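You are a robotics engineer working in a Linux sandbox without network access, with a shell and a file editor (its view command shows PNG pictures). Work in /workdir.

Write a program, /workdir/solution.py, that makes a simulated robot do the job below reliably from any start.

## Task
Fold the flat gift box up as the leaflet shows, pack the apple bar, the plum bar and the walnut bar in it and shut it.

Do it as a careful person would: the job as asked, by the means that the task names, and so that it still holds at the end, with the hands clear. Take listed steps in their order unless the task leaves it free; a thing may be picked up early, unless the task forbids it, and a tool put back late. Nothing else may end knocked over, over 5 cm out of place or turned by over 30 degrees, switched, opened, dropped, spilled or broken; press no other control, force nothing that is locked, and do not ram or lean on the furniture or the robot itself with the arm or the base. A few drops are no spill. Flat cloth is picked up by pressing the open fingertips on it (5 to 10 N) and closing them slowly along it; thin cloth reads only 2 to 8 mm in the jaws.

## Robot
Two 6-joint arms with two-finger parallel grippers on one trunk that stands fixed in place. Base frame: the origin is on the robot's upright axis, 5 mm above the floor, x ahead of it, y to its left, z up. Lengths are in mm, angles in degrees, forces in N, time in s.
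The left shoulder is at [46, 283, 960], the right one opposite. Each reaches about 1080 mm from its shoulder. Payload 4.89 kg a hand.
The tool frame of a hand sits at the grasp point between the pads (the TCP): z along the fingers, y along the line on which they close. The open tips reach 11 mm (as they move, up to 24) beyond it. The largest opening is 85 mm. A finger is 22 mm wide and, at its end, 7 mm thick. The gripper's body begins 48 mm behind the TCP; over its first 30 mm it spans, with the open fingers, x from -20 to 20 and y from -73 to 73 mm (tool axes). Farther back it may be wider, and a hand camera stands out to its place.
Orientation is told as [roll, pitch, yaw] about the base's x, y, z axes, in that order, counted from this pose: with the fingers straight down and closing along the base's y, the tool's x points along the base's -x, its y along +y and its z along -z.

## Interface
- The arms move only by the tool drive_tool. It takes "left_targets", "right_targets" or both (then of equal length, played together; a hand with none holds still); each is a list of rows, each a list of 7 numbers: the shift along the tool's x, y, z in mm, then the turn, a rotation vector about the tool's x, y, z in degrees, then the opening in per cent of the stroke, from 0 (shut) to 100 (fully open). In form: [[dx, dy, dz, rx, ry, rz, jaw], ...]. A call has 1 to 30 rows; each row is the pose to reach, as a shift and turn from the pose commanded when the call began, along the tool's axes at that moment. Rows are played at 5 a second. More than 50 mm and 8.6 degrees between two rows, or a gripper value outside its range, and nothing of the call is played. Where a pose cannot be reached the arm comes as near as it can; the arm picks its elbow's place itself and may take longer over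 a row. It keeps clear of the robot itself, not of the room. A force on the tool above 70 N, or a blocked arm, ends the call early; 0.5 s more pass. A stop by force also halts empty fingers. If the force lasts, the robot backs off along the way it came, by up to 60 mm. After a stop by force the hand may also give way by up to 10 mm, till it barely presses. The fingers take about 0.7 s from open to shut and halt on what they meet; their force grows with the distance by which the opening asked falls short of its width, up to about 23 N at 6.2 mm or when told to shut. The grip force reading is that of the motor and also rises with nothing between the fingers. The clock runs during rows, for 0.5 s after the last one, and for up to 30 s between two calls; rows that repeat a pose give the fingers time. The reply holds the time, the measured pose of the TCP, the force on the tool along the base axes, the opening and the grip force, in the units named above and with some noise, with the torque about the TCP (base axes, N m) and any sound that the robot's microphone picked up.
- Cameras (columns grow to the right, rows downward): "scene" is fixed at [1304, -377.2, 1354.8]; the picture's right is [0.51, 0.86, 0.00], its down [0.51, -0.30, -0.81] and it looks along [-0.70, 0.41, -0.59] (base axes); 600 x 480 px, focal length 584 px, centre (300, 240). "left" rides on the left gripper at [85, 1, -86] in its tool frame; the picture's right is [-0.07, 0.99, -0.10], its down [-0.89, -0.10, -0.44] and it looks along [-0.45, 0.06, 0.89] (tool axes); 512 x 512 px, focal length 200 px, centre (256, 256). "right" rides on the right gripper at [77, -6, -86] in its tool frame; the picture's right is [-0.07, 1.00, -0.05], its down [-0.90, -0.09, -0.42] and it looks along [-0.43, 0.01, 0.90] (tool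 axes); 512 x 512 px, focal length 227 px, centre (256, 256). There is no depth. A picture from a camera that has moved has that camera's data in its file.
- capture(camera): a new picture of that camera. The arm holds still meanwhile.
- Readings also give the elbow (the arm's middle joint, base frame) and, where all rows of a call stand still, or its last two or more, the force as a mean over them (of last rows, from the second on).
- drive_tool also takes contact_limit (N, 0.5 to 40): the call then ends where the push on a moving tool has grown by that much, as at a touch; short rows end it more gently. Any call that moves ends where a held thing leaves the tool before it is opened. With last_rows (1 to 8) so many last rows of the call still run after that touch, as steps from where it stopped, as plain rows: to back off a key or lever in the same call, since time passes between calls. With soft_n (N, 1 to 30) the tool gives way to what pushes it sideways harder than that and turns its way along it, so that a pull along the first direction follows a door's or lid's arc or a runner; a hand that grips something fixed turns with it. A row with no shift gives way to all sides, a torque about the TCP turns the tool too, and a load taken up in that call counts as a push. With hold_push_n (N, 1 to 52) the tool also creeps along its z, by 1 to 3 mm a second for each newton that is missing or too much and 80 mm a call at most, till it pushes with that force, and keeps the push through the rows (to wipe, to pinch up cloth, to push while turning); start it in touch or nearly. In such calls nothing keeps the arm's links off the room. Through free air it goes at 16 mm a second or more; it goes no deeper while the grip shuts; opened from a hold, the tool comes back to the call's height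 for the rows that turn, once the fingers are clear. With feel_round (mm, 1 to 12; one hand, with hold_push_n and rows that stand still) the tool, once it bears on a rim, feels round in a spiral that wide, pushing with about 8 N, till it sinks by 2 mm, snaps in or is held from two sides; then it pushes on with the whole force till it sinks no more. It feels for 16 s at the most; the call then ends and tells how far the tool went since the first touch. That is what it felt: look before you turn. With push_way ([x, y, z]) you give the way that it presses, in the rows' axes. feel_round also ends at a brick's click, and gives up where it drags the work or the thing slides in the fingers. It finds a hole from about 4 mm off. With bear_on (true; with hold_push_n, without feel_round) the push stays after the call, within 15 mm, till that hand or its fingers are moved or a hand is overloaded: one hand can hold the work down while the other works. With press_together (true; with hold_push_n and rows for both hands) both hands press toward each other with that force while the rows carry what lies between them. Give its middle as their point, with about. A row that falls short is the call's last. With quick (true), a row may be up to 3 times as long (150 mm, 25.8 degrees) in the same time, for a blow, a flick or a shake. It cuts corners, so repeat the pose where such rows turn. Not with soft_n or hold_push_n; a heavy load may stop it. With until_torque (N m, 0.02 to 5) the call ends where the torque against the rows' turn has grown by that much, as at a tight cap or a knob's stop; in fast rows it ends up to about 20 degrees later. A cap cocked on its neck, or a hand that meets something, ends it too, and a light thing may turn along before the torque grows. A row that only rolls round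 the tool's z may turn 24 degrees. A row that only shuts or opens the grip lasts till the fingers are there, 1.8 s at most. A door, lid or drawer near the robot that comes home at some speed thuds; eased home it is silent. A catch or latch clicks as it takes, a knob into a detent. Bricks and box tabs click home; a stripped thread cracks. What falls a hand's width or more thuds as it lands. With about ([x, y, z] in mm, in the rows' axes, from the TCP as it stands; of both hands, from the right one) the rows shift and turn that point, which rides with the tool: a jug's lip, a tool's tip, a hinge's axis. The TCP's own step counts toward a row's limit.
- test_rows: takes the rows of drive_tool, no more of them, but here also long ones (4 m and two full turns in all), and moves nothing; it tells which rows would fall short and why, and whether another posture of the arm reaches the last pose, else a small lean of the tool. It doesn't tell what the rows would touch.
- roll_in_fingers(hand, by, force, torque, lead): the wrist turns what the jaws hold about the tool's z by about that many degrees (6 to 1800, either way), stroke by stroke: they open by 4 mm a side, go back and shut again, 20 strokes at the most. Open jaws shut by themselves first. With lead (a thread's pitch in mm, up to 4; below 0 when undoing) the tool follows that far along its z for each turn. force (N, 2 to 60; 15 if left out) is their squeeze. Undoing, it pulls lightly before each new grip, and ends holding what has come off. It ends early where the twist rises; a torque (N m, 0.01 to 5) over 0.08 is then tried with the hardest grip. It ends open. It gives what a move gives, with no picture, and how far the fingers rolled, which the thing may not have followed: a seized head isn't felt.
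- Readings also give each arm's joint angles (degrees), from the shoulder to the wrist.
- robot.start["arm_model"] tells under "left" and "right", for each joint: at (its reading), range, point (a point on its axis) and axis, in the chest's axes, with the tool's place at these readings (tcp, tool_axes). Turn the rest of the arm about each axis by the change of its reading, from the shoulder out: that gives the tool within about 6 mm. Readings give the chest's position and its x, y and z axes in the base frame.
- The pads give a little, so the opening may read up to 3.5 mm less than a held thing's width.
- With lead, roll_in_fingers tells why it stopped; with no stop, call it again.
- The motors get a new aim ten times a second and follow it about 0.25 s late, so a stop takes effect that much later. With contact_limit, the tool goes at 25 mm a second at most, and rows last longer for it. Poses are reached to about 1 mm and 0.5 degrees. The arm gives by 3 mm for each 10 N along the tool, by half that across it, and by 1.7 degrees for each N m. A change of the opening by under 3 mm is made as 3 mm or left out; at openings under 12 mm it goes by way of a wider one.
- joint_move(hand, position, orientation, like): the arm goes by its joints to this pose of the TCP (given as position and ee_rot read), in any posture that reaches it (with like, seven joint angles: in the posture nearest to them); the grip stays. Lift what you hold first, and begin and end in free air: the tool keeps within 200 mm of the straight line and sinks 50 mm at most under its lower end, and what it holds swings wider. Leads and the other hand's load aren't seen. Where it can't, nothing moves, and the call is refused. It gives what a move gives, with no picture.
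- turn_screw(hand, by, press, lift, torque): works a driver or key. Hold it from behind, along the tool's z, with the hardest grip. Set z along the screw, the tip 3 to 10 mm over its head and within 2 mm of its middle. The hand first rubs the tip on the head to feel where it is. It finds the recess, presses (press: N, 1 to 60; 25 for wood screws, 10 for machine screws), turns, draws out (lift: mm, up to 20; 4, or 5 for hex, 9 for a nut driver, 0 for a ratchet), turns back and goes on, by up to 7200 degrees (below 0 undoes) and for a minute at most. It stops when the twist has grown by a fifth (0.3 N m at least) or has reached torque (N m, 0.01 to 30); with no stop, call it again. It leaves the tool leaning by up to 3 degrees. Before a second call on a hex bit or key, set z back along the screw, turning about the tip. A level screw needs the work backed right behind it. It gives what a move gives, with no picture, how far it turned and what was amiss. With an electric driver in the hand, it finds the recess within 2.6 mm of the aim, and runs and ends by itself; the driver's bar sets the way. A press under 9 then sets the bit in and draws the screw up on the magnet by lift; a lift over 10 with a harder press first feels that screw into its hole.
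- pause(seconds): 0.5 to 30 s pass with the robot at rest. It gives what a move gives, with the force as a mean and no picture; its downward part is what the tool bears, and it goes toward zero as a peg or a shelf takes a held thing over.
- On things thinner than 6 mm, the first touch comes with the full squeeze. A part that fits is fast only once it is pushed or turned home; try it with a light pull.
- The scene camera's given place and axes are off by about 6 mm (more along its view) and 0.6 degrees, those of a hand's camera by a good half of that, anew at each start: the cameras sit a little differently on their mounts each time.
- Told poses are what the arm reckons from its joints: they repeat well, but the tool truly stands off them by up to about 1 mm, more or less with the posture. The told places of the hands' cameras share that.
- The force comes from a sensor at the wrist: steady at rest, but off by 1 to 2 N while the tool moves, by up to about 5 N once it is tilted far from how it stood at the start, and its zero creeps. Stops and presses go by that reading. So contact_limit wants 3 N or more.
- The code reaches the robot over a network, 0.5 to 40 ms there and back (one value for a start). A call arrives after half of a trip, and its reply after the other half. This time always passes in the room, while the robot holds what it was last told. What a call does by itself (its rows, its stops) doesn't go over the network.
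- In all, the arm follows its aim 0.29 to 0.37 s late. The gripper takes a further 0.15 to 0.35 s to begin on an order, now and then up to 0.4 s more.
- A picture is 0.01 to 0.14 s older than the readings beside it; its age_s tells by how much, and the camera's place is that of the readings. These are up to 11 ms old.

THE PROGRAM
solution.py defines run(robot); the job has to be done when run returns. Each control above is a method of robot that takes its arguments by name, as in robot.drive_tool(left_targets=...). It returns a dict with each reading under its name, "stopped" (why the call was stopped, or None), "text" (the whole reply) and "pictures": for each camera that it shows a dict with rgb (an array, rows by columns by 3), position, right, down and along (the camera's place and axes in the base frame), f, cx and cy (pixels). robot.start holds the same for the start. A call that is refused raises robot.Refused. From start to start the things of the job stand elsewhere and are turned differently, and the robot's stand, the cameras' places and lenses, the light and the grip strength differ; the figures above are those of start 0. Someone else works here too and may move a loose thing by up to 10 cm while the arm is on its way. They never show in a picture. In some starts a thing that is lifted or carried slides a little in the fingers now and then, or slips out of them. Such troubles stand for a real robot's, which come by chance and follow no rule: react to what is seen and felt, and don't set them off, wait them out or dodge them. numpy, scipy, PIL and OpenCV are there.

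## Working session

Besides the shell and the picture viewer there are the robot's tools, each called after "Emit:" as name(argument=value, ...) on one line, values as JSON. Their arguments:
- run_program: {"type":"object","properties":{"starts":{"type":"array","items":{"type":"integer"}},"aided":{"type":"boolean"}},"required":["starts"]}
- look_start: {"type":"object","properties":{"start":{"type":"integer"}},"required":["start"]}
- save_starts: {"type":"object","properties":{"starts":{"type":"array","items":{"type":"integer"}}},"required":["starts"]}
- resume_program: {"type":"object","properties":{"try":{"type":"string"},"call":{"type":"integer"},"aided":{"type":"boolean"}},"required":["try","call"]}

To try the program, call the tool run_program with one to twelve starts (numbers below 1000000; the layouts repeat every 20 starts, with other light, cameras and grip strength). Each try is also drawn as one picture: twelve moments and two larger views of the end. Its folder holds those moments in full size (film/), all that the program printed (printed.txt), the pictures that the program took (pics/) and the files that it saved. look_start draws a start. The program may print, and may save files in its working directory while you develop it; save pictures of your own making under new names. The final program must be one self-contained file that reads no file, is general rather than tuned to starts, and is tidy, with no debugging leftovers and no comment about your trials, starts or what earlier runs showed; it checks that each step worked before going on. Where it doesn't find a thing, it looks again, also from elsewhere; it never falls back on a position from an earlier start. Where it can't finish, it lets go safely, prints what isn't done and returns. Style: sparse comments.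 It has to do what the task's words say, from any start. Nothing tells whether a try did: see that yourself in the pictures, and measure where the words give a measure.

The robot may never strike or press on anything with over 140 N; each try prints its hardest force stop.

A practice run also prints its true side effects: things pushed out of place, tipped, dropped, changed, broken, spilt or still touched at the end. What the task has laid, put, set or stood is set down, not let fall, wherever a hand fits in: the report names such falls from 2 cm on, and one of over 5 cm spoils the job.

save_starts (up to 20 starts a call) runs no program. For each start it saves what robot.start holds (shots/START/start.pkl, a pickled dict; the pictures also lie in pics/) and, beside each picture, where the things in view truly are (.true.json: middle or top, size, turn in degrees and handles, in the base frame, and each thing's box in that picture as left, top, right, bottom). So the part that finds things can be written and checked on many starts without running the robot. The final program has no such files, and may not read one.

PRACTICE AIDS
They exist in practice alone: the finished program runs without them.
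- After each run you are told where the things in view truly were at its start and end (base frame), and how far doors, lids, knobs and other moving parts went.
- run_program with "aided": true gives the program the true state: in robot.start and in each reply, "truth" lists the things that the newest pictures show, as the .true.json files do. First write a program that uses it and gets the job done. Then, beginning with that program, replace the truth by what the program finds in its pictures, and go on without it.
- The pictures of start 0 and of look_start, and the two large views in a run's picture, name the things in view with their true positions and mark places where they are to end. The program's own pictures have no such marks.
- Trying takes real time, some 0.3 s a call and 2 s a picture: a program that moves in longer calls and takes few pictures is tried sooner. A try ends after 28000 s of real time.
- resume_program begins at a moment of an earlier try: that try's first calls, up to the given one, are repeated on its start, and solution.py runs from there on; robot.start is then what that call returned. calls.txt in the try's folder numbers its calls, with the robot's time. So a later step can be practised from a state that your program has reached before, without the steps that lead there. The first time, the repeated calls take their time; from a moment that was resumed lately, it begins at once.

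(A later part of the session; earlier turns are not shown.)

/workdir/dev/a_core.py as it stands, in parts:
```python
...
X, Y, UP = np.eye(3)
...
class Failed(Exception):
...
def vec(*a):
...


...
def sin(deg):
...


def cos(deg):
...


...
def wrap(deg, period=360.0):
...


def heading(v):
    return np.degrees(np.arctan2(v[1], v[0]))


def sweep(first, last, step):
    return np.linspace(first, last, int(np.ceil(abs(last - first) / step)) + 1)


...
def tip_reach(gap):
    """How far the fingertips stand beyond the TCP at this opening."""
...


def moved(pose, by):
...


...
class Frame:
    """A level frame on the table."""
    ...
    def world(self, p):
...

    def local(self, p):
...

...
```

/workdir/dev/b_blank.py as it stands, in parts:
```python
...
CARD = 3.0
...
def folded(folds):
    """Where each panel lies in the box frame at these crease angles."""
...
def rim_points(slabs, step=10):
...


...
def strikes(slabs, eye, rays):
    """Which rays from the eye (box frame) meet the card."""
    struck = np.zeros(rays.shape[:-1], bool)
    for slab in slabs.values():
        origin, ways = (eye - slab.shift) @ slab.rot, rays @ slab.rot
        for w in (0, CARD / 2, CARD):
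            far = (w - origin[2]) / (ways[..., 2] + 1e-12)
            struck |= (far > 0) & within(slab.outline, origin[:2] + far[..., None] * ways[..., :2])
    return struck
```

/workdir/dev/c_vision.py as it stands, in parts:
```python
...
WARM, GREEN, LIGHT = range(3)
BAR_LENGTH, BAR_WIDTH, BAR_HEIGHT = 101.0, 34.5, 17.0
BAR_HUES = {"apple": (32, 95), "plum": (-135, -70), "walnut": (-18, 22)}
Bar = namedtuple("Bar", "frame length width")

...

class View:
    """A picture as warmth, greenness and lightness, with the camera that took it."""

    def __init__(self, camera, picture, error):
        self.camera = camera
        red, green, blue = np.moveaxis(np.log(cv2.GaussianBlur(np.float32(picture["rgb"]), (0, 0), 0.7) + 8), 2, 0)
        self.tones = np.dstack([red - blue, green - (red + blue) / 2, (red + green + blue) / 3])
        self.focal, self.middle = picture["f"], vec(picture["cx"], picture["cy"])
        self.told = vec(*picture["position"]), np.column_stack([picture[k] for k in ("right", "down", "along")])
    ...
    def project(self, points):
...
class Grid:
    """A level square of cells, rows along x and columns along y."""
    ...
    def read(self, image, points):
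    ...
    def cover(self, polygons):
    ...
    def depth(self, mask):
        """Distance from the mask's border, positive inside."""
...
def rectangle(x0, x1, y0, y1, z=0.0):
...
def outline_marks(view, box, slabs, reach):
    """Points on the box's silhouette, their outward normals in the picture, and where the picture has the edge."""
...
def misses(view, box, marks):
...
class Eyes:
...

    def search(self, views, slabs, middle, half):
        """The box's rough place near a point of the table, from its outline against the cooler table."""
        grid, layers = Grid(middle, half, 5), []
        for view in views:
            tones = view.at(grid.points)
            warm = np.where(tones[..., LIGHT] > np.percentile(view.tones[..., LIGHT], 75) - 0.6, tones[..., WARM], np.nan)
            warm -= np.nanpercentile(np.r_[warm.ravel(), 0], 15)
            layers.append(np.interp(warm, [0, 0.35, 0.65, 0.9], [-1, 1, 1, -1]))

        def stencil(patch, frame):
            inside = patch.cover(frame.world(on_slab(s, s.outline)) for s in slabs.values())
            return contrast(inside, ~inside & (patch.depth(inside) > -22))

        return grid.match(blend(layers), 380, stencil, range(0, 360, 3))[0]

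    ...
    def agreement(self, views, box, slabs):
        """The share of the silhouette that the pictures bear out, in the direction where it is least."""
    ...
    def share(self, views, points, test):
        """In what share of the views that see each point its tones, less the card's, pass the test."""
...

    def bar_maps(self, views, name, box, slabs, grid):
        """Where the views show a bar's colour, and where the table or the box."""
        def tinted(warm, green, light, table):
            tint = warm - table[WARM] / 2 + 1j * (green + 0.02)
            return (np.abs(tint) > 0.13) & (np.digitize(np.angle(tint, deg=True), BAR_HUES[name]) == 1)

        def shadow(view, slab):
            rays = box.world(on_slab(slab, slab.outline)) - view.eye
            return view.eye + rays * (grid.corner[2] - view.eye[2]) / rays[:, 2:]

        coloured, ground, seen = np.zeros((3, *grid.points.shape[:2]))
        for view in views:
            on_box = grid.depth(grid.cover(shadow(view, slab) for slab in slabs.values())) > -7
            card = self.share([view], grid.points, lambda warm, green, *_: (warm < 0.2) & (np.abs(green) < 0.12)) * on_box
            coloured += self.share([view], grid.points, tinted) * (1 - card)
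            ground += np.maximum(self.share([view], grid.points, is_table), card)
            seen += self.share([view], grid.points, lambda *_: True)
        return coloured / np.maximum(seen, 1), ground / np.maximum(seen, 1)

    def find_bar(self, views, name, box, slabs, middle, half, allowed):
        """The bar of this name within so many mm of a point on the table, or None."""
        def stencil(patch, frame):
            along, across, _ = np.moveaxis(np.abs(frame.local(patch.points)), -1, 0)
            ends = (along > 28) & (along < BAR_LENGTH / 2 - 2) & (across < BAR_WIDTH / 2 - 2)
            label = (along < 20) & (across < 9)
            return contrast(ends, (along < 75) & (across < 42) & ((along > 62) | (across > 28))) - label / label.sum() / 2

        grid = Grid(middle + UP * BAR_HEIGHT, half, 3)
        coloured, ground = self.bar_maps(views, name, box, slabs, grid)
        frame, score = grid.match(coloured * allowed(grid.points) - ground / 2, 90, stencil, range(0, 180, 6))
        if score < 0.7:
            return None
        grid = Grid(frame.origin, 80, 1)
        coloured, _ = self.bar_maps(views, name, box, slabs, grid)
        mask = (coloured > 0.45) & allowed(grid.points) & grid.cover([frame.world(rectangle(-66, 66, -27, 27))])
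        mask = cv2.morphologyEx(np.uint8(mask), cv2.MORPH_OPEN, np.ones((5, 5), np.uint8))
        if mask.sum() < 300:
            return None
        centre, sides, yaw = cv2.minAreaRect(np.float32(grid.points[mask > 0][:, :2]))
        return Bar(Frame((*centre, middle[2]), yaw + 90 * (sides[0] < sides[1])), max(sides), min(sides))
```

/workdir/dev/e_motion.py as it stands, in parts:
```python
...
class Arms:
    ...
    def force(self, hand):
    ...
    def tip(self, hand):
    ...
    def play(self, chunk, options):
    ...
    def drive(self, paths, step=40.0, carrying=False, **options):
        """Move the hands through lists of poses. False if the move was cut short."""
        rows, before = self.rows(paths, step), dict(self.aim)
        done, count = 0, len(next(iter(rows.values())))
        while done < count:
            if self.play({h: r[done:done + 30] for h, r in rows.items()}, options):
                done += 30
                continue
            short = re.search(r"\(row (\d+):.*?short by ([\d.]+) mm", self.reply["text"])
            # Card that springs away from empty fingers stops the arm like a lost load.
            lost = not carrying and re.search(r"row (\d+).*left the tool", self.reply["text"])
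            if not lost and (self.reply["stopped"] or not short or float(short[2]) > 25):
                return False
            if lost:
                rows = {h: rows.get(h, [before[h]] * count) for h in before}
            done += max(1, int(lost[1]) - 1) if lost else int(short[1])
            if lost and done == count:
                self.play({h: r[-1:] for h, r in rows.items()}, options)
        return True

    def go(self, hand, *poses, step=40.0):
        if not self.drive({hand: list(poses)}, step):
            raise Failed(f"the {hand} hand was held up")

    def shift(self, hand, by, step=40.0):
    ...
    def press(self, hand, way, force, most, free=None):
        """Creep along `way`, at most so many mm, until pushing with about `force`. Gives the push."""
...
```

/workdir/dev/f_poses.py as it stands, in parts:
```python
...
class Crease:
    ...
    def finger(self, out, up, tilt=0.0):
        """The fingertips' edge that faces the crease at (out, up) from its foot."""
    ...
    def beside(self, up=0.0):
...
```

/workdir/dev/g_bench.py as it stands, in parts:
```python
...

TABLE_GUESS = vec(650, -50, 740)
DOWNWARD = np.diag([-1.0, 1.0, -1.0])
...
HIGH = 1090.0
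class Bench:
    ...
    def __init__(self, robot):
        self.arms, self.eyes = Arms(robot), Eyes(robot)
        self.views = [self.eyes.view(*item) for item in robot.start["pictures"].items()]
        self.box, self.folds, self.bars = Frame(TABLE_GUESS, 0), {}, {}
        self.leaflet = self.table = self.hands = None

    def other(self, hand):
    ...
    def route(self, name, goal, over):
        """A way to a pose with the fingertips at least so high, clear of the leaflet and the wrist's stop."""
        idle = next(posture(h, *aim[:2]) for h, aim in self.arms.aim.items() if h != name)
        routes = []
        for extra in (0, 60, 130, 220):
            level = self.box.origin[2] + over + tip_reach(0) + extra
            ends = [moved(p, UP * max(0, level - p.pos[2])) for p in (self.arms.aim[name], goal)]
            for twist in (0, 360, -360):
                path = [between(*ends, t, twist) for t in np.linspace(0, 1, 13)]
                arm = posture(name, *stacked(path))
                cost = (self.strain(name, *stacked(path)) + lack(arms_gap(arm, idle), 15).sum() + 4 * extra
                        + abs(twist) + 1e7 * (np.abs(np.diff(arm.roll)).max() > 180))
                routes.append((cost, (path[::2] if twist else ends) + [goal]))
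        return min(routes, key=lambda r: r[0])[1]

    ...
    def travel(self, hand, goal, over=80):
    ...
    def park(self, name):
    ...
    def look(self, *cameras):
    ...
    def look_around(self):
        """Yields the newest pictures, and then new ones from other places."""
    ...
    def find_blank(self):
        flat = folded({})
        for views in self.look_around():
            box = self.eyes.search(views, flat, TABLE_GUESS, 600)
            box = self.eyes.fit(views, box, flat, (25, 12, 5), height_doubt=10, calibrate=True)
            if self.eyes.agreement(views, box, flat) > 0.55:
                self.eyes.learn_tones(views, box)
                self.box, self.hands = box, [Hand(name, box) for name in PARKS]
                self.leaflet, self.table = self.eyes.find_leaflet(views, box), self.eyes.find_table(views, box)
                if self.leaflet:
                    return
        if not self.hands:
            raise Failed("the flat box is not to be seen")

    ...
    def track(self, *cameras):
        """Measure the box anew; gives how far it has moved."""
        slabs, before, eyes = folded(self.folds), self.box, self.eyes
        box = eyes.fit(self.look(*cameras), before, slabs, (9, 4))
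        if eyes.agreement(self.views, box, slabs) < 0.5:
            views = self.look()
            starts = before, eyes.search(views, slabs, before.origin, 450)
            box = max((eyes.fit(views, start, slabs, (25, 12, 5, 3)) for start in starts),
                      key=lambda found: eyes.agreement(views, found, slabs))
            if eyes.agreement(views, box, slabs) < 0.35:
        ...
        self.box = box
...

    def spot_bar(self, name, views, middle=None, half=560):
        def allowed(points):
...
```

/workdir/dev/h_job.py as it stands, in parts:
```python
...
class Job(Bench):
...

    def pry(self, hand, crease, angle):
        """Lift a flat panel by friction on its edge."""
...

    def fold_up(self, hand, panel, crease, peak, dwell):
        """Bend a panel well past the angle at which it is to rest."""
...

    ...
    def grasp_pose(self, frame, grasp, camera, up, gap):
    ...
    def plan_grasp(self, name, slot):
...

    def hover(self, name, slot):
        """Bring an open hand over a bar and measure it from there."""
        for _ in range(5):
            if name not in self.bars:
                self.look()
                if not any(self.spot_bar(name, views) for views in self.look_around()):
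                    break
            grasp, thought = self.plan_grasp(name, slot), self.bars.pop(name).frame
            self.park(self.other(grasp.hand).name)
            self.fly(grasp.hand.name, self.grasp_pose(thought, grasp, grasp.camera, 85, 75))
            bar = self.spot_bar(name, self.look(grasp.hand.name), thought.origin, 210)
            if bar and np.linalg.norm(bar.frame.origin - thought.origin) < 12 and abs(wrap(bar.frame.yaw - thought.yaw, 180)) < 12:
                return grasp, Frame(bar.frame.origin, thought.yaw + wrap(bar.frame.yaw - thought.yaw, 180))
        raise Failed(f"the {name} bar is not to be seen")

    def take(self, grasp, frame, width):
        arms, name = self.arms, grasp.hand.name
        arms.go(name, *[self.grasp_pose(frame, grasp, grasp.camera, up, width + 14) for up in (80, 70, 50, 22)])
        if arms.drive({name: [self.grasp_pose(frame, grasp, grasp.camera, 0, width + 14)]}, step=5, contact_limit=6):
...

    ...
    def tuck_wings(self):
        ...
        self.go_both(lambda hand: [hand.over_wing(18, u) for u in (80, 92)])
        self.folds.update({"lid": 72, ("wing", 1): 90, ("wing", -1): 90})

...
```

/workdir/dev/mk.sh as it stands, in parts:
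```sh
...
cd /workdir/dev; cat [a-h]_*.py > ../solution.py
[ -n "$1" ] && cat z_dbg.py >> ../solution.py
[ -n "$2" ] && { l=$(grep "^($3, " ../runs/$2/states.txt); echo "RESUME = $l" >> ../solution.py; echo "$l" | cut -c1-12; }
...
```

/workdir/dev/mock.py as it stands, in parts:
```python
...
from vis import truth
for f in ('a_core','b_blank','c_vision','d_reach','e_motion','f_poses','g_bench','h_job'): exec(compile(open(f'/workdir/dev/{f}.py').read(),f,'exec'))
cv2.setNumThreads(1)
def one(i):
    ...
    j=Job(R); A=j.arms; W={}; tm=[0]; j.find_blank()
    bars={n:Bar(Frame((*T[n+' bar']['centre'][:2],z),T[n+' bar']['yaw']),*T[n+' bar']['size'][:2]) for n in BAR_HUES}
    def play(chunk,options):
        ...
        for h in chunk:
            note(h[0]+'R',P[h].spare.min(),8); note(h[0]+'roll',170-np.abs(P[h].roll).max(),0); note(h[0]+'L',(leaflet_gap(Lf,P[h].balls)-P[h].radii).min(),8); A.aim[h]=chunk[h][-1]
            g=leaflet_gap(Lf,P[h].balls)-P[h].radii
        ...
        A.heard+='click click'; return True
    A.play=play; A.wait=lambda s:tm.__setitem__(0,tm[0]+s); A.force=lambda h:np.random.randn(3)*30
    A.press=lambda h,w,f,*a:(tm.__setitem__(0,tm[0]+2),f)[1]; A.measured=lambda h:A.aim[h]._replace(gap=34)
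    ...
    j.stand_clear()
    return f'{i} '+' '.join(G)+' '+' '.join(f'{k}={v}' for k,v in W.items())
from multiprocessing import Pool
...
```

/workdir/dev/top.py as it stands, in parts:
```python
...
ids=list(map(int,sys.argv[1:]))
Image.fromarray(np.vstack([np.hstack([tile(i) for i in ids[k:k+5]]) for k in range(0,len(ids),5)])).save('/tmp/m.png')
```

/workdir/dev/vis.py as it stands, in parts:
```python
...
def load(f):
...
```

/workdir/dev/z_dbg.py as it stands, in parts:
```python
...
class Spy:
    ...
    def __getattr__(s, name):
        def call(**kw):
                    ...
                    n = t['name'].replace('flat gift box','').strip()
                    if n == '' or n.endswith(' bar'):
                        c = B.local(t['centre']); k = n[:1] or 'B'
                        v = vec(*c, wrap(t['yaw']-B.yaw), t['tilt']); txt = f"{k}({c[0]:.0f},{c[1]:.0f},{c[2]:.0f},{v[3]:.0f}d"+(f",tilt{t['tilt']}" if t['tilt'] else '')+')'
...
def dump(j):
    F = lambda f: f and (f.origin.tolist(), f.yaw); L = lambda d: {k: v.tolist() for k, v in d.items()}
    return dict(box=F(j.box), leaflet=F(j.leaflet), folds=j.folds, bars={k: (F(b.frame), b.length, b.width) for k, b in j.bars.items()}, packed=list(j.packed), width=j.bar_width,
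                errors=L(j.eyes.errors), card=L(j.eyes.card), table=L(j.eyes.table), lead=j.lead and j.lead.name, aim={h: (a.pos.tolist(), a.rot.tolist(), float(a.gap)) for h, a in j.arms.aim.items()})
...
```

```bash
cd /workdir/dev; cat a_core.py e_motion.py > ../solution.py; cat >> ../solution.py <<'E'
def run(robot):
    A=Arms(robot); B=Frame([611.0128267839173, -302.91876299450547, 744.8644150819844], 277.2639157756122)
    A.aim['right']=p0=A.aim['right']._replace(gap=0,pos=A.aim['right'].pos-UP*1.5)
    np.set_printoptions(suppress=True)
    for k,up in enumerate([.9]*6+[0,0,0,0,-1,-1]):
        ok=A.drive({'right':[moved(p0,B.axes[:,1]*11.2+UP*up)]},3)
        print(k,ok,B.local(A.tip('right')).round(1),(A.force('right')@B.axes).round(1),A.reply['right_ft_torque'],A.reply['stopped'])
        A.drive({'right':[moved(p0,UP*4),moved(p0,UP*4),p0]},3)
E
cd /workdir; grep -h "passed its limit" runs/0[23]*/log.txt | cut -c1-150 | tail; grep -h -A3 "pry" runs/031_start{3,4,7}/log.txt | grep pry | cut -c1-90 | head -40
```

```text
3 survey 8s l(-112.0,29.5,230.8) F(0.5,2.7,4.4) g6 r(114.8,20.1,199.9) F(0.1,-0.1,0.4) | stops so far: 1, the hardest at 80 N stopped in row 1 (left h
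116 pry 190s r(0.6,-192.2,0.9) F(0.4,0.1,0.1) | stops so far: 1, the hardest at 70 N stopped in row 4 (right hand): the force on the tool passed its l
290 park 469s l(-152.5,-110.1,207.1) F(-2.9,0.3,-1.0) g11 | stops so far: 1, the hardest at 98 N stopped in row 8 (right hand): the force on the tool 
34 pry 44s l(-144.2,14.8,40.6) F(-0.0,-0.3,0.6) |
35 pry 46s l(-144.3,14.3,2.9) F(0.2,0.1,-0.3) |
36 pry 47s l(-144.3,14.9,0.2) F(0.6,0.3,1.3) |
37 pry 49s l(-139.3,14.7,0.4) F(-15.5,0.4,-0.6) |
38 pry 53s l(-124.8,15.1,35.4) F(-15.7,-0.9,8.7) | B(1,1,1,0d) LS=47
53 pry 78s r(145.0,0.0,40.4) F(0.2,-0.2,0.0) |
54 pry 80s r(145.5,-0.7,2.4) F(-0.0,-0.1,0.2) |
55 pry 81s r(145.1,-0.7,0.0) F(0.5,-0.1,1.6) |
56 pry 82s r(145.0,-0.7,-0.1) F(-0.5,-2.4,5.0) |
57 pry 83s r(139.0,-0.3,0.0) F(15.6,1.8,7.3) | B(-1,2,1,0d)
58 pry 87s r(118.5,-0.4,29.9) F(0.1,-0.3,-0.4) | B(-4,2,1,0d) RS=7
59 pry 88s r(154.7,0.0,58.2) F(-0.0,-0.3,-0.2) |
62 pry 90s r(144.7,-0.0,40.5) F(-0.0,0.1,0.2) | B(2,2,1,1d)
63 pry 91s r(145.0,-0.4,2.7) F(0.1,-0.3,-0.1) |
64 pry 92s r(144.6,-0.2,0.0) F(0.7,0.4,2.4) |
65 pry 94s r(140.3,-0.4,0.2) F(21.9,0.5,8.3) | B(0,2,1,-0d)
66 pry 98s r(120.3,-0.2,30.5) F(9.7,0.1,5.6) | B(-1,1,1,-0d) RS=54
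101 pry 183s l(-0.2,-197.4,39.9) F(-0.4,0.3,0.0) |
102 pry 185s l(-0.4,-197.4,1.5) F(-0.1,-0.4,0.0) |
103 pry 186s l(-0.8,-197.0,-0.1) F(-0.4,0.3,3.9) |
104 pry 187s l(-0.5,-190.5,0.0) F(0.7,-13.7,5.2) |
105 pry 188s l(-0.7,-189.9,0.0) F(-0.0,-16.7,6.4) |
106 pry 193s l(-0.8,-161.6,42.0) F(0.9,-10.1,14.8) | B(0,3,1,-0d) IW=62 WT=5
201 pry 355s l(-132.5,230.2,40.0) F(0.0,-0.1,0.2) |
202 pry 356s l(-132.7,229.6,1.9) F(-0.0,-0.1,0.1) |
203 pry 357s l(-132.6,230.3,0.2) F(0.7,-0.2,2.0) |
204 pry 358s l(-127.4,230.4,0.2) F(-11.9,1.5,3.5) |
205 pry 360s l(-127.3,230.4,0.2) F(-16.5,3.3,2.0) |
206 pry 364s l(-116.5,230.3,27.7) F(-16.6,0.2,9.6) | LW=44
222 pry 386s r(131.4,230.0,41.1) F(-0.2,-0.4,0.3) |
223 pry 388s r(132.2,229.2,3.3) F(-0.3,-0.5,-0.2) |
224 pry 389s r(132.3,229.5,0.2) F(-0.4,-0.4,0.1) | B(-0,2,2,-0d)
225 pry 390s r(132.1,229.7,-0.6) F(-0.8,-0.4,0.1) |
226 pry 390s r(132.0,230.1,-1.2) F(-0.5,-0.3,-0.2) |
227 pry 391s r(132.3,229.6,-1.7) F(-0.4,-0.0,0.1) |
228 pry 393s r(125.8,230.6,-2.4) F(15.6,4.0,1.6) |
229 pry 397s r(114.3,230.8,24.5) F(19.0,5.5,10.0) | B(-2,2,1,1d) a(1,-42,11,-179d) p(-5,-5
234 pry 407s r(19.9,352.6,41.3) F(-0.2,-0.6,0.0) |
235 pry 408s r(19.9,352.5,3.3) F(0.2,0.1,-0.2) |
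236 pry 409s r(19.7,352.6,0.5) F(-0.3,-0.3,-0.3) |
```

Emit:
resume_program(try="031_start5", call=115)

```text
start 5: the program ran to its end; ended at 228 s after 24 calls; force stops 6, the hardest at 72 N; side effects: orchard box is still touched; picture: runs/033_start5/film.png
truly, at the start (base frame, mm): flat gift box middle [480.0, -259.0, 747.0], turned -80.0 degrees; apple bar middle [624.0, -68.0, 754.0], turned -10.0 degrees; flat gift box inside top [482.0, -259.0, 749.0], turned -80.0 degrees; plum bar middle [366.0, 36.0, 754.0], turned -46.0 degrees; walnut bar middle [751.0, -66.0, 754.0], turned 123.0 degrees; leaflet middle [630.0, 150.0, 878.0], turned -8.0 degrees; flat gift box right side middle [498.0, -363.0, 747.0], turned to 0.0 degrees (shut 90.0, open 0.0); flat gift box right back ear middle [607.0, -344.0, 747.0], turned to 0.0 degrees (shut 90.0, open 0.0); flat gift box right front ear middle [387.0, -382.0, 747.0], turned to -0.0 degrees (shut 90.0, open 0.0); flat gift box right lid wing middle [713.0, -316.0, 747.0], turned to 0.0 degrees (shut 90.0, open 0.0); flat gift box left back ear middle [571.0, -136.0, 747.0], turned to 0.0 degrees (shut 90.0, open 0.0); flat gift box back wall middle [590.0, -240.0, 747.0], turned to -0.0 degrees (shut 90.0, open 0.0); flat gift box left lid wing middle [681.0, -128.0, 747.0], turned to 0.0 degrees (shut 90.0, open 0.0); flat gift box left side middle [463.0, -155.0, 747.0], turned to 0.0 degrees (shut 90.0, open 0.0); flat gift box front wall middle [371.0, -278.0, 747.0], turned to -0.0 degrees (shut 90.0, open 0.0); flat gift box wall top middle [344.0, -282.0, 747.0], turned to -0.0 degrees (shut 90.0, open 0.0)
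truly, at the end (base frame, mm): flat gift box middle [618.0, -303.0, 747.0], turned -83.0 degrees; apple bar middle [624.0, -68.0, 754.0], turned -10.0 degrees; flat gift box inside top [620.0, -303.0, 749.0], turned -83.0 degrees; plum bar middle [366.0, 36.0, 754.0], turned -46.0 degrees; walnut bar middle [756.0, -64.0, 754.0], turned 130.0 degrees; flat gift box inner wall middle [454.0, -323.0, 747.0], turned to -0.0 degrees (shut 90.0, open 0.0); flat gift box left side middle [608.0, -221.0, 771.0], turned to 85.8 degrees (shut 90.0, open 0.0); flat gift box left back ear middle [696.0, -237.0, 773.0], turned to 85.1 degrees (shut 90.0, open 0.0); flat gift box wall top middle [481.0, -320.0, 747.0], turned to -0.0 degrees (shut 90.0, open 0.0); flat gift box back wall middle [728.0, -290.0, 747.0], turned to -0.0 degrees (shut 90.0, open 0.0); flat gift box front wall middle [508.0, -317.0, 747.0], turned to 0.0 degrees (shut 90.0, open 0.0); flat gift box right back ear middle [706.0, -348.0, 771.0], turned to 92.3 degrees (shut 90.0, open 0.0); flat gift box left front ear middle [529.0, -260.0, 773.0], turned to 89.1 degrees (shut 90.0, open 0.0); flat gift box right side middle [628.0, -384.0, 771.0], turned to 90.2 degrees (shut 90.0, open 0.0); flat gift box right front ear middle [541.0, -366.0, 771.0], turned to 87.6 degrees (shut 90.0, open 0.0); flat gift box lid middle [833.0, -277.0, 747.0], turned to -0.0 degrees (shut 90.0, open 0.0)
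truly, parts that move: flat gift box right side turns from 90 (shut) to 0 (open) degrees: 0 at the start, 0 to 90.2 on the way, 90.2 at the end; flat gift box right back ear turns from 90 (shut) to 0 (open) degrees: 0 at the start, 0 to 92.5 on the way, 92.3 at the end; flat gift box right front ear turns from 90 (shut) to 0 (open) degrees: -0 at the start, -0 to 87.7 on the way, 87.6 at the end; flat gift box right lid wing turns from 90 (shut) to 0 (open) degrees: 0 at the start, 0 to 0 on the way, 0 at the end; flat gift box left back ear turns from 90 (shut) to 0 (open) degrees: 0 at the start, 0 to 85.1 on the way, 85.1 at the end; flat gift box back wall turns from 90 (shut) to 0 (open) degrees: -0 at the start, -0 to -0 on the way, -0 at the end; flat gift box left lid wing turns from 90 (shut) to 0 (open) degrees: 0 at the start, 0 to 0 on the way, 0 at the end; flat gift box left side turns from 90 (shut) to 0 (open) degrees: 0 at the start, 0 to 85.8 on the way, 85.8 at the end
0 False [   0.5 -192.1    1. ] [0.4 0.1 0.1] [0.09, 0.02, -0.02] stopped in row 4 (right hand): the force on the tool passed its limit at 70 N (the readings are from after the stop); the commanded pose is now the measured one
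1 False [  -0.7 -193.9    0.9] [-0.3 -0.9  2.1] [0.01, 0.01, -0.01] stopped in row 3 (right hand): the force on the tool passed its limit at 70 N (the readings are from after the stop); the commanded pose is now the measured one
2 True [  -1.  -186.3    0.9] [0.5 0.  0.6] [0.04, 0.0, -0.02] None
3 True [  -0.7 -186.5    1. ] [ 0.6 -0.3  1.8] [0.07, 0.01, -0.01] None
4 True [  -0.7 -187.2    0.9] [-0.4 -1.6  3.8] [0.01, -0.03, 0.02] None
5 True [  -0.4 -187.3    0.8] [ 0.2 -1.   3.4] [0.04, -0.02, -0.03] None
6 True [  -0.3 -186.8    0.8] [ 0.2 -3.5  8.2] [0.07, 0.02, -0.03] None
7 False [  -0.7 -193.     0.8] [ 0.5 -0.1  0.7] [0.09, -0.03, -0.01] stopped in row 4 (right hand): the force on the tool passed its limit at 72 N (the readings are from after the stop); the commanded pose is now the measured one
8 False [  -0.5 -192.6    0.9] [0.9 0.6 0.8] [0.13, 0.08, -0.03] stopped in row 4 (right hand): the force on the tool passed its limit at 70 N (the readings are from after the stop); the commanded pose is now the measured one
9 False [  -0.4 -194.3    0.7] [0.5 0.  1.1] [0.1, 0.04, -0.01] stopped in row 3 (right hand): the force on the tool passed its limit at 70 N (the readings are from after the stop); the commanded pose is now the measured one
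10 False [  -0.4 -194.3    0.9] [ 0.1  0.2 -0.1] [0.05, 0.02, -0.02] stopped in row 3 (right hand): the force on the tool passed its limit at 70 N (the readings are from after the stop); the commanded pose is now the measured one
11 True [  -0.2 -186.9    0.7] [ 0.5 -3.9 11.2] [0.15, 0.08, 0.0] None
```

```bash
cd /workdir/dev; cat > off.py <<'E'
"""offline helpers: load state and pictures of a run"""
import sys, json, glob, os
from PIL import Image, ImageDraw
for f in ('a_core','b_blank','c_vision','d_reach','e_motion','f_poses','g_bench','h_job'): exec(compile(open(f'/workdir/dev/{f}.py').read(),f,'exec'))
np.set_printoptions(suppress=True, precision=2)
def state(run,k):
    l=[x for x in open(f'/workdir/runs/{run}/states.txt') if x.startswith(f'({k},')][0]
    d=eval(l)[2]; E=Eyes(None); A=lambda d:{k:np.array(v) for k,v in d.items()}
    E.errors,E.card,E.table=A(d['errors']),A(d['card']),A(d['table'])
    return d,E,Frame(*d['box'])
def view(E,f):
    p=json.load(open(f.replace('.png','.json'))); p['rgb']=np.array(Image.open(f).convert('RGB'))
    v=E.view(f.split('_')[-1][:-4],p); v.rgb=p['rgb']; return v
def pics(run,*ns): return [glob.glob(f'/workdir/runs/{run}/pics/{n:03d}_*.png')[0] for n in ns]
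def draw(views,box,slabs,out='/tmp/m.png'):
    M=Image.new('RGB',(560*len(views),512))
    for k,v in enumerate(views):
        im=Image.fromarray(v.rgb); d=ImageDraw.Draw(im)
        for x,y in v.project(box.world(rim_points(slabs,6))): d.point((x,y),fill=(255,255,255))
        m=outline_marks(v,box,slabs,4); ms=np.nan_to_num(misses(v,box,m),nan=99)
        for (x,y),e in zip(v.project(box.world(m[0])),ms): d.ellipse((x-2,y-2,x+2,y+2),fill=(0,255,0) if abs(e)<2 else (255,0,0))
        M.paste(im,(560*k,0))
    if os.path.exists(out): os.remove(out)
    M.save(out)
E
cat /workdir/runs/031_start6/pics/317_left.json | head -c 400; python3 - <<'E'
from off import *
d,E,B=state('031_start6',8)
V=[view(E,f) for f in pics('031_start6',317,318,319)]
F={**d['folds'],"lid": 72, ("wing", 1): 90, ("wing", -1): 90}; S=folded(F)
b=E.fit(V,B,S,(9,4)); print(B.local(b.origin),b.yaw-B.yaw,E.agreement(V,b,S),E.agreement(V,B,S)); draw(V,b,S)
E
cd ..; for d in runs/028_start[01] runs/031*; do echo $d $(sed -n '/STEP 6/,$p' $d/log.txt | grep "agreement" | cut -c14-); done
```

```text
{"position": [672.0, 17.7, 911.4], "right": [0.3914, 0.8247, -0.408], "down": [0.9102, -0.2819, 0.3036], "along": [0.1353, -0.4902, -0.861], "f": 226.7, "cx": 256.0, "cy": 256.0, "age_s": 0.022}[ 1.11 -3.3   0.  ] 0.493511896242282 0.3515217417280427 0.1401638692297724
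runs/028_start0 0.96 0.89 0.70 0.95 0.90 0.86 0.92 0.90 0.75
runs/028_start1 0.94 0.88 0.82 0.89 0.89 0.78 0.92 0.53 0.70
runs/031_start10 0.94 0.94 0.73 0.95 0.92 0.73 0.86 0.78 0.68
runs/031_start13 0.92 0.93 0.77 0.70 0.92 0.89 0.78 0.80 0.93 0.74 0.67
runs/031_start15
runs/031_start2
runs/031_start3 0.79 0.75 0.74 0.68 0.77 0.84 0.89 0.57 0.75
runs/031_start4 0.94 0.74 0.74 0.69 0.89 0.80 0.85 0.86 0.89 0.74
runs/031_start5
runs/031_start6 0.87 0.95 0.95 0.96 0.89 0.81 0.33 0.31 0.68 0.68
runs/031_start7 0.83 0.80 0.76 0.67 0.64 0.61 0.85 0.82 0.79 0.72 0.83 0.68
runs/031_start8 0.55 0.92 0.88 0.77 0.69 0.92 0.88 0.88 0.85 0.93 0.86 0.88 0.61
```

View /tmp/m.png

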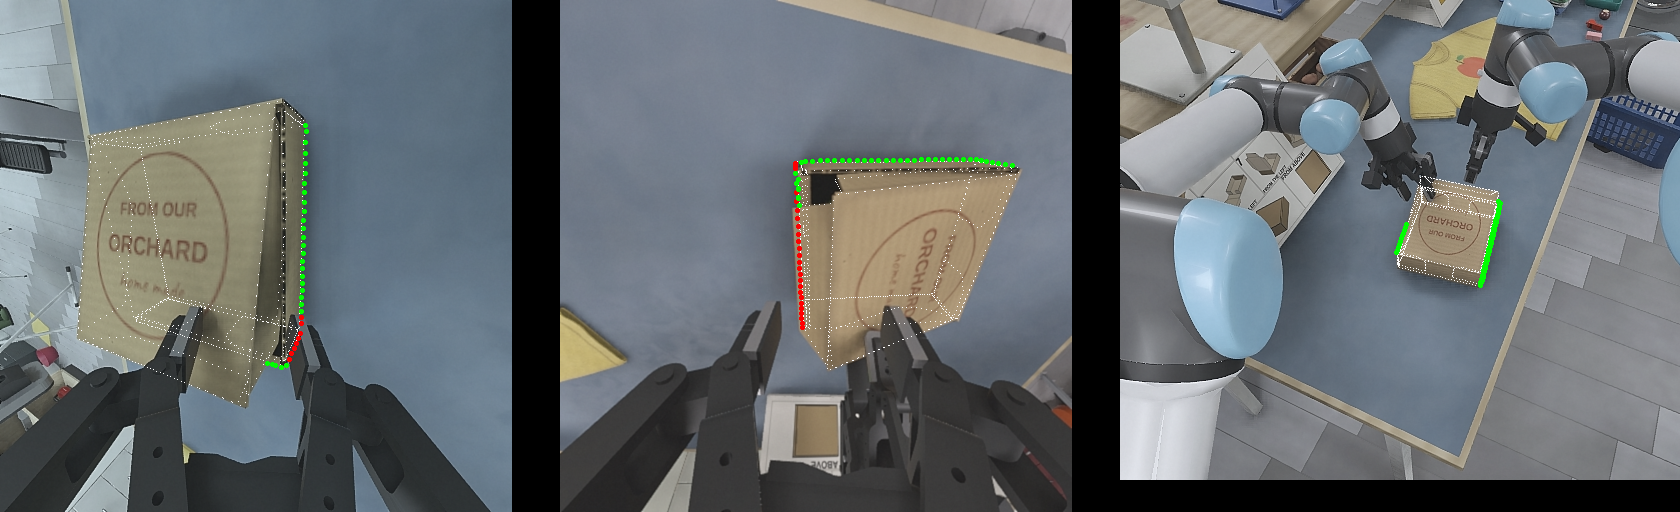

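```bash
cd /workdir/dev; python3 - <<'E'
import re
def sub(f,a,b):
    s=open(f).read(); assert s.count(a)==1,(f,a,s.count(a)); open(f,'w').write(s.replace(a,b))
sub('a_core.py','''def heading(v):
    return np.degrees(np.arctan2(v[1], v[0]))


''','')
sub('b_blank.py','''    """Which rays from the eye (box frame) meet the card."""''','''    """Which rays from the eye (box frame) may meet the card; panels at an unsure angle count as thick."""''')
sub('b_blank.py','for w in (0, CARD / 2, CARD):','for w in (0, CARD / 2, CARD) if slab.sure else (-8, CARD / 2, CARD + 8):')
sub('c_vision.py','def search(self, views, slabs, middle, half):\n        """The box\'s rough place near a point of the table, from its outline against the cooler table."""\n        grid, layers = Grid(middle, half, 5), []',
 'def search(self, views, slabs, near, half, swing):\n        """The box\'s rough place near a frame on the table, from its outline against the cooler table."""\n        grid, layers = Grid(near.origin, half, 5), []')
sub('c_vision.py','stencil, range(0, 360, 3))[0]','stencil, near.yaw + np.arange(-swing, swing, 3))[0]')
sub('g_bench.py','self.eyes.search(views, flat, TABLE_GUESS, 600)','self.eyes.search(views, flat, TABLE_GUESS, 600, 180)')
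sub('g_bench.py','TABLE_GUESS = vec(650, -50, 740)','TABLE_GUESS = Frame((650, -50, 740), 0)')
sub('g_bench.py','Frame(TABLE_GUESS, 0), {}, {}','TABLE_GUESS, {}, {}')
sub('g_bench.py','eyes.search(views, slabs, before.origin, 450)','eyes.search(views, slabs, before, 450, 42)')
sub('g_bench.py','''        routes = []
        for extra in (0, 60, 130, 220):
            level = self.box.origin[2] + over + tip_reach(0) + extra
''','''        routes, lowest = [], self.box.origin[2] + over + tip_reach(0)
        for level in sweep(lowest, HIGH, 65):
''')
sub('g_bench.py','np.linspace(0, 1, 13)]','np.linspace(0, 1, 25)]')
sub('g_bench.py','''.sum() + 4 * extra
                        + abs(twist) + 1e7''','''.sum() + 5 * (level - lowest)
                        + 2 * abs(twist) + 1e7''')
sub('g_bench.py','path[::2] if twist','path[::4] if twist')
s=open('e_motion.py').read()
a=s.index('        done, count = 0, len('); b=s.index('    def go(self')
s=s[:a]+'''        for _ in range(40):
            done, count = 30, max(map(len, rows.values()))
            if not self.play({h: r[:30] for h, r in rows.items()}, options):
                short = re.search(r"\\(row (\\d+):.*?short by ([\\d.]+) mm", self.reply["text"])
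                # Card that springs away from empty fingers stops both arms like a lost load.
                lost = re.search(r"row (\\d+).*left the tool", self.reply["text"])
                if lost and not carrying:
                    done, rows = int(lost[1]) - 1, {h: rows.get(h, [before[h]] * count) for h in before}
                elif short and float(short[2]) < 25 and not self.reply["stopped"]:
                    done = int(short[1])
                else:
                    return False
            if done >= count:
                return True
            rows = self.rows({h: r[done:] for h, r in rows.items()}, 45)
        return False

'''+s[b:]
open('e_motion.py','w').write(s)
E
cat tv.py; grep -h "left the tool" ../runs/031*/log.txt | cut -c1-260 | head; grep -c "spot_bar" ../runs/031*/log.txt
```

```text
import sys, pickle, time; sys.path.insert(0,'/workdir/dev')
from vis import truth
for f in ('a_core','b_blank','c_vision','d_reach','e_motion','f_poses','g_bench'): exec(open(f'/workdir/dev/{f}.py').read())
cv2.setNumThreads(1)
m=Grid.match; S=[]
def match(*a): r=m(*a); S.append(r[1]); return r
Grid.match=match
def one(i):
    class R: start=pickle.load(open(f'/workdir/shots/{i}/start.pkl','rb'))
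    b=Bench(R); b.find_blank(); T=truth(i); out=f'{i}'; t=time.process_time()
    for n in BAR_HUES:
        bar=b.spot_bar(n,b.views); t_=T[n+' bar']
        out+=' '+n[0]+('None' if bar is None else '%.0f/%.0f'%(np.linalg.norm(bar.frame.origin[:2]-t_['centre'][:2]),wrap(bar.frame.yaw-t_['yaw'],180)))+':%.1f'%S[-1]
    return out+(' %.1fs'%(time.process_time()-t) if i==0 else '')
from multiprocessing import Pool
with Pool(2) as p: print(' | '.join(p.map(one,range(40))))
275 tuck_wings 466s l(-71.1,-31.2,80.7) F(1.1,-0.1,-0.3) g50 r(71.0,-31.4,80.9) F(-0.7,0.5,1.9) g50 | RW=87 LW=87 stopped in row 2 (left hand): the held thing left the tool; the commanded pose is now the measured one
298 tuck_wings 496s l(-71.7,-31.8,81.4) F(1.0,-0.8,0.0) g50 r(71.0,-30.6,80.1) F(-0.5,1.0,2.4) g50 | RW=88 LW=88 stopped in row 2 (left hand): the held thing left the tool; the commanded pose is now the measured one
2 survey 7s l(-116.8,31.4,229.7) F(1.6,-1.0,3.1) g10 | B(80,-43,3,-13d) a(-41,82,10,-108d) w(1,208,10,-103d) stopped in row 11 (left hand): the held thing left the tool; the commanded pose is now the measured one
120 fold_front 219s l(-24.8,-72.9,37.7) F(1.0,0.2,3.3) g31 | WT=9 IW=110 FW=90 stopped in row 12 (left hand): the held thing left the tool; the commanded pose is now the measured one
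292 tuck_wings 482s l(-71.8,-31.5,81.6) F(0.5,0.4,0.1) g50 r(70.9,-30.3,81.1) F(-0.4,-0.4,0.4) g50 | a(0,-44,12,-180d) LW=87 RW=87 stopped in row 2 (left hand): the held thing left the tool; the commanded pose is now the measured one
304 tuck_flap 499s l(-19.1,-67.4,70.7) F(0.1,-0.1,-0.4) g53 | B(-1,-3,1,0d) a(0,-46,12,179d) p(1,-9,12,179d) FLAP=96 stopped in row 4 (left hand): the held thing left the tool; the commanded pose is now the measured one
295 tuck_wings 497s l(-71.3,-31.6,81.1) F(-1.1,-0.6,0.5) g50 r(71.1,-31.3,81.0) F(-0.5,0.1,-1.1) g49 | a(2,-44,12,-1d) p(2,-8,12,-1d) w(-1,45,12,179d) RW=88 LW=88 stopped in row 2 (right hand): the held thing left the tool; the commanded pose is now the measur
../runs/031_start10/log.txt:10
../runs/031_start13/log.txt:9
../runs/031_start15/log.txt:0
../runs/031_start2/log.txt:8
../runs/031_start3/log.txt:9
../runs/031_start4/log.txt:9
../runs/031_start5/log.txt:3
../runs/031_start6/log.txt:10
../runs/031_start7/log.txt:9
../runs/031_start8/log.txt:9
```

```bash
cd /workdir/dev; cat > sub.py <<'E'
def sub(f,a,b):
    f='/workdir/dev/'+f; s=open(f).read(); assert s.count(a)==1,(f,a,s.count(a)); open(f,'w').write(s.replace(a,b))
def span(f,a,b,new):
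    f='/workdir/dev/'+f; s=open(f).read(); i=s.index(a); j=s.index(b,i+1) if b else len(s); open(f,'w').write(s[:i]+new+s[j:])
E
python3 - <<'E'
from sub import *
span('h_job.py','    def pry(','    def fold_up','''    def butt(self, hand, crease, force):
        """Press the fingertips against a flat panel's edge, right at the table. Gives the force read before."""
        arms, name, inward = self.arms, hand.name, -self.box.axes @ crease.frame.axes[:, 0]
        self.travel(hand, crease.beside(40), 70)
        self.go(hand, crease.beside(12), crease.beside(2))
        free = arms.force(name)
        arms.shift(name, -UP * 3, step=2)
        bearing = arms.press(name, -UP, 2, 2.4, free)
        # Fingertips jam when they slide on the table, so they hop up to the edge.
        low = moved(arms.aim[name], UP * 0.3 * max(0, bearing - 1))
        hop = [moved(low, UP * up + inward * by) for up, by in ((1.2, 0), (1.2, 0), (1.2, 5), (1.2, 5), (0, 4 + 0.4 * force))]
        if arms.drive({name: hop}, step=3):
            arms.press(name, inward, force, 7, free)
        return free

    def pry(self, hand, crease, angle):
        """Lift a flat panel by friction on its edge."""
        arms, name = self.arms, hand.name
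        for force in (18, 21, 24, 21):
            free = self.butt(hand, crease, force)
            if not arms.reply["stopped"]:
                slack = (self.box.local(arms.aim[name].pos) - crease.finger(crease.length, 0).pos) @ crease.frame.axes
                angles = sweep(4, angle, 4)
                radii = crease.length + slack[0] - 0.05 * np.maximum(0, angles - 30)
                arc = [crease.finger(r * cos(a), r * sin(a) + slack[2]) for r, a in zip(radii, angles)]
                self.go(hand, *arc, *arc[-1:] * 5, step=10)
                if np.linalg.norm(free - arms.force(name)) > 2.5:
                    return
            self.go(hand, crease.finger(crease.length + 14, crease.length + 10))
            self.track("left", "right")
        raise Failed("a panel would not lift off the table")

''')
sub('h_job.py','self.folds.update({"lid": 72,','self.folds.update({"back": 90, "lid": 72,')
span('c_vision.py','    def bar_maps','        def tinted','''    def bar_maps(self, views, name, box, slabs, grid):
        """Where the views show a bar's colour, where a label or glare, and where the table or the box."""
''')
span('c_vision.py','        coloured, ground, seen = np.zeros','    def find_bar','''        coloured, pale, ground, seen = maps = np.zeros((4, *grid.points.shape[:2]))
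        for view in views:
            on_box = grid.depth(grid.cover(shadow(view, slab) for slab in slabs.values())) > -7
            card = self.share([view], grid.points, lambda warm, green, *_: (warm < 0.2) & (np.abs(green) < 0.12)) * on_box
            coloured += self.share([view], grid.points, tinted) * (1 - card)
            pale += self.share([view], grid.points, is_pale)
            ground += np.maximum(self.share([view], grid.points, is_table), card)
            seen += self.share([view], grid.points, lambda *_: True)
        return maps[:3] / np.maximum(seen, 1)

''')
sub('c_vision.py','class View:','''def is_pale(warm, green, light, table):
    return (warm < table[WARM] / 3) & (light > table[LIGHT] + 0.3)


class View:''')
sub('c_vision.py','coloured, ground = self.bar_maps','coloured, _, ground = self.bar_maps')
span('c_vision.py','        coloured, _ = self.bar_maps',None,'''        coloured, pale, _ = self.bar_maps(views, name, box, slabs, grid)
        mask = (coloured + pale > 0.45) & allowed(grid.points) & grid.cover([frame.world(rectangle(-66, 66, -27, 27))])
        count, parts = cv2.connectedComponents(cv2.morphologyEx(np.uint8(mask), cv2.MORPH_OPEN, np.ones((5, 5), np.uint8)))
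        mask = np.isin(parts, [i for i in range(1, count) if coloured[parts == i].sum() > 100])
        if not mask.any():
            return None
        centre, sides, yaw = cv2.minAreaRect(np.float32(grid.points[mask][:, :2]))
        if max(sides) < 0.85 * BAR_LENGTH:
            return Bar(Frame((*frame.origin[:2], middle[2]), frame.yaw), BAR_LENGTH, BAR_WIDTH, False)
        return Bar(Frame((*centre, middle[2]), yaw + 90 * (sides[0] < sides[1])), max(sides), min(sides), True)


''')
sub('c_vision.py','"frame length width"','"frame length width whole"')
E
python3 tv.py; python3 - <<'E'
from off import *
import re
for run in ['028_start0','028_start1']+[f'031_start{i}' for i in (2,3,4,6,7,8,10,13)]:
    d,E,B=state(run,3); out=run
    fs=sorted(glob.glob(f'/workdir/runs/{run}/pics/*.png')); n=[int(os.path.basename(f)[:3]) for f in fs]
    singles=[f for f,k in zip(fs,n) if k-1 not in n and k+1 not in n and 150<k<245]
    for f in singles:
        v=view(E,f)
        for name in BAR_HUES:
            for mid,tag in ((vec(*d['bars'][name][0][0]),''),(B.origin+UP*3,'B')):
                if np.linalg.norm((v.eye-mid)[:2])<130:
                    b=E.find_bar([v],name,B,folded(d['folds']),mid,100,lambda p:True)
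                    if b: out+=f' {name[0]}{tag}{b.length:.0f}x{b.width:.0f}'+('' if b.whole else '!')
    print(out)
E
```

```text
0 a6/0:1.5 p6/-0:1.4 w5/-0:1.4 0.9s | 1 a3/-0:1.5 p8/-0:1.3 w3/1:1.4 | 2 a6/-3:1.3 p6/1:1.4 w8/-2:1.3 | 3 a5/0:1.5 p6/-3:1.5 w8/1:1.2 | 4 a4/-0:1.4 p6/-1:1.3 w6/-3:1.0 | 5 a5/-2:1.4 p8/1:1.1 w7/0:1.3 | 6 a13/1:1.2 p7/-1:1.5 w7/-0:1.5 | 7 a3/-2:1.2 p1/0:1.2 w8/-1:1.3 | 8 a3/-0:1.4 p9/0:1.1 w2/1:1.4 | 9 a5/0:1.5 p4/1:1.4 w9/0:1.4 | 10 a11/0:1.4 p9/0:1.2 w8/0:1.4 | 11 a3/0:1.2 p8/1:1.4 w4/-1:1.3 | 12 a8/-3:0.9 p3/-2:1.4 w6/-2:1.2 | 13 a1/0:1.5 p6/2:1.5 w3/-0:1.5 | 14 a2/-0:1.4 p3/0:1.1 w3/1:1.4 | 15 a3/-1:1.3 p5/-0:1.1 w5/-1:1.3 | 16 a5/0:1.4 p1/1:1.3 w10/-0:1.4 | 17 a3/-0:1.5 p2/-0:1.4 w2/0:1.5 | 18 a3/0:1.5 p10/-0:1.3 w7/0:1.4 | 19 a2/-0:1.3 p1/0:1.3 w3/-1:1.4 | 20 a9/-1:1.3 p5/-0:1.4 w2/0:1.4 | 21 a7/-0:1.5 p5/-1:1.3 w7/1:1.4 | 22 a1/-2:1.4 p6/-0:1.4 w5/1:1.0 | 23 a2/0:1.5 p4/2:1.5 w5/0:1.4 | 24 a6/-1:1.5 p9/-1:1.4 w11/-0:1.3 | 25 a5/0:1.3 p8/-0:1.4 w4/1:1.2 | 26 a9/-0:1.4 p5/0:1.4 w8/0:1.3 | 27 a4/-0:1.3 p6/-0:1.4 w2/0:1.5 | 28 a8/-0:1.4 p7/-0:1.2 w4/0:1.3 | 29 a7/0:1.5 p5/1:1.4 w8/3:1.4 | 30 a10/-0:1.4 p7/0:1.5 w2/0:1.5 | 31 a7/-1:1.4 p4/-0:1.4 w12/4:1.2 | 32 a2/-3:1.1 p6/-0:1.3 w6/-0:1.4 | 33 a5/0:1.2 p4/-1:1.4 w6/-1:1.4 | 34 a3/-1:1.3 p6/-1:1.2 w6/0:1.3 | 35 a7/-0:1.4 p6/-0:1.4 w8/-1:1.3 | 36 a5/-0:1.5 p4/-0:1.5 w8/1:1.3 | 37 a4/0:1.1 p5/1:1.1 w6/1:1.4 | 38 a5/0:1.5 p6/1:1.2 w7/1:1.4 | 39 a2/1:1.3 p2/0:1.3 w8/0:1.4
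028_start0 a99x34 aB100x34 p100x32 aB100x36 pB99x33 w102x35 aB101x34! pB99x33 wB99x34
028_start1 a106x36 p101x34! aB106x36 p106x36 aB107x39 pB107x37 w106x36 aB101x34! pB105x37 wB106x36
031_start2 a99x33 p95x33 a98x34 a99x33 p101x34! a98x34 a99x33 p101x34!
031_start3 a105x36 p101x34! aB105x35 p105x35 aB105x38 pB105x35 w107x37 aB101x34! pB103x36 wB106x36
031_start4 a109x37 aB107x37 p106x37 w109x42 aB107x37 pB106x37 w110x38 aB107x37 pB107x38 wB109x38
031_start6 a103x35 a103x35 aB104x36 p105x35 aB104x38 pB103x35 w106x37 aB97x35 pB103x35 wB105x37
031_start7 a103x35 w101x36 aB101x34 p101x33 aB102x35 pB101x34 w103x35 aB101x35 pB100x34 wB101x35
031_start8 a94x31 aB94x33 p94x31 w136x48 aB94x35 pB93x32 w97x33 aB94x33 pB93x33 wB95x34
031_start10 a104x35 p101x34! aB103x36 wB101x34! p100x38 p102x34 aB102x37 pB101x35 wB101x34! w104x36 aB101x35 pB102x36 wB102x35
031_start13 a102x34 w100x40 aB101x34 wB101x34! p99x34 w105x37 aB100x36 pB99x34 wB101x34! w103x36 aB100x34 pB99x35 wB100x36
```

```bash
cd /workdir/dev; python3 - <<'E'
from sub import *
sub('c_vision.py','if max(sides) < 0.85 * BAR_LENGTH:','if abs(max(sides) - BAR_LENGTH) > 16 or abs(min(sides) - BAR_WIDTH) > 10:')
span('h_job.py','    def hover(','    def take(','''    def hover(self, name, slot):
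        """Bring an open hand over a bar and measure it from there."""
        for attempt, height in enumerate((85, 85, 130, 65, 105, 85)):
            if name not in self.bars:
                self.look()
                if not any(self.spot_bar(name, views) for views in self.look_around()):
                    break
            grasp, thought = self.plan_grasp(name, slot), self.bars.pop(name).frame
            self.park(self.other(grasp.hand).name)
            self.fly(grasp.hand.name, self.grasp_pose(thought, grasp, grasp.camera, height, 75))
            bar = self.spot_bar(name, self.look(grasp.hand.name), thought.origin, 210)
            if bar and (bar.whole or attempt > 2):
                off, turned = np.linalg.norm(bar.frame.origin - thought.origin), wrap(bar.frame.yaw - thought.yaw, 180)
                if off < 14 and abs(turned) < 12:
                    return grasp, Frame(bar.frame.origin, thought.yaw + turned)
        raise Failed(f"the {name} bar is not to be seen")

''')
sub('mock.py',"*T[n+' bar']['size'][:2])","*T[n+' bar']['size'][:2],True)")
sub('mock.py',"P[h].radii).min(),8)","P[h].radii).min(),18)")
sub('z_dbg.py',"if n == '' or n.endswith(' bar'):","if n in ('', 'leaflet') or n.endswith(' bar'):")
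sub('z_dbg.py',"k = n[:1] or 'B'","k = 'LEAF' if n == 'leaflet' else n[:1] or 'B'")
sub('z_dbg.py',"b.length, b.width) for k","b.length, b.width, b.whole) for k")
sub('mock.py',"    return f'{i} '+","    e=Lf.local(j.leaflet.origin); G.append('Lerr%.0f,%.0f,%.0f'%(*e[:2],wrap(j.leaflet.yaw-Lf.yaw))+str(L['size']))\n    return f'{i} '+")
sub('mock.py',"A.play=play;","A.reply['stopped']=None; A.play=play;")
E
time OMP_NUM_THREADS=1 python3 -u mock.py
```

```text
0 (0 0 0 l) r0/0 l0/0 r0/0 (-25 -25 30 l) Lerr-2,1,-1[420.0, 193.0, 265.0] 
1 (0 0 0 l) r0/0 l0/0 r0/0 (-150 25 0 l) Lerr-5,-1,0[420.0, 193.0, 265.0] 
2 (-20 -20 0 r) r0/0 r0/0 r0/0 (-25 25 -15 l) Lerr0,-2,0[420.0, 193.0, 265.0] 
3 (0 0 0 l) l0/0 r0/0 l0/0 (-25 25 0 r) Lerr-4,-1,-1[420.0, 193.0, 265.0] 
4 (-40 0 0 l) l0/0 r-24/-12 r0/0 (-125 75 -15 r) Lerr2,-1,0[420.0, 193.0, 265.0] drag:lL=17
5 (160 -20 0 r) r0/0 r0/0 r0/0 (-200 75 -30 r) Lerr-2,2,0[420.0, 193.0, 265.0] park:lL=13
6 (-20 20 0 r) r12/0 r0/0 r0/0 (0 0 0 l) Lerr-2,-1,0[420.0, 193.0, 265.0] 
7 (0 0 0 r) l0/0 l0/0 r0/0 (-25 0 30 l) Lerr-8,1,-1[420.0, 193.0, 265.0] 
8 (140 20 0 l) r0/0 r0/0 r0/0 (-75 100 -15 r) Lerr5,-1,0[420.0, 193.0, 265.0] tuck_wings:lL=0 tuck_flap:lL=8 shut:lL=18
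9 (0 0 0 l) r0/0 r0/0 r12/12 (-125 25 0 r) Lerr-2,-0,0[420.0, 193.0, 265.0] drag:lL=17
10 (0 0 0 r) r-12/0 r0/0 r0/0 (-75 -25 0 l) Lerr-8,-1,-1[420.0, 193.0, 265.0] 
11 (0 0 0 l) r0/0 r0/0 r-12/0 (-125 100 0 r) Lerr2,-3,0[420.0, 193.0, 265.0] survey:lL=3
12 (-60 0 0 l) r0/0 r0/0 r0/0 (-50 50 15 r) Lerr6,2,0[420.0, 193.0, 265.0] 
13 (0 0 0 r) r0/0 r0/0 r0/0 (0 50 30 r) Lerr-10,-2,-1[420.0, 193.0, 265.0] drag:lL=18
14 (0 0 0 l) r0/0 r0/0 l0/0 (-100 50 0 r) Lerr-3,2,0[420.0, 193.0, 265.0] survey:lL=12
15 (140 -80 0 l) r0/0 r0/0 r0/0 (0 50 0 l) Lerr-8,1,-1[420.0, 193.0, 265.0] survey:lL=0
16 (0 0 0 l) r0/0 r0/0 r12/0 (-150 0 0 r) Lerr-10,-3,-1[420.0, 193.0, 265.0] 
17 (0 0 0 l) r0/0 l0/0 r0/0 (-75 0 0 r) Lerr-8,-0,0[420.0, 193.0, 265.0] 
18 (0 0 0 l) r0/0 r0/0 r0/0 (-25 25 0 r) Lerr-7,-1,0[420.0, 193.0, 265.0] survey:lL=4
19 (0 0 0 l) r0/0 r0/0 l-12/0 (-75 -50 30 l) Lerr-5,1,0[420.0, 193.0, 265.0] survey:lL=17
real	1m6.113s
user	1m59.501s
sys	0m1.454s
```

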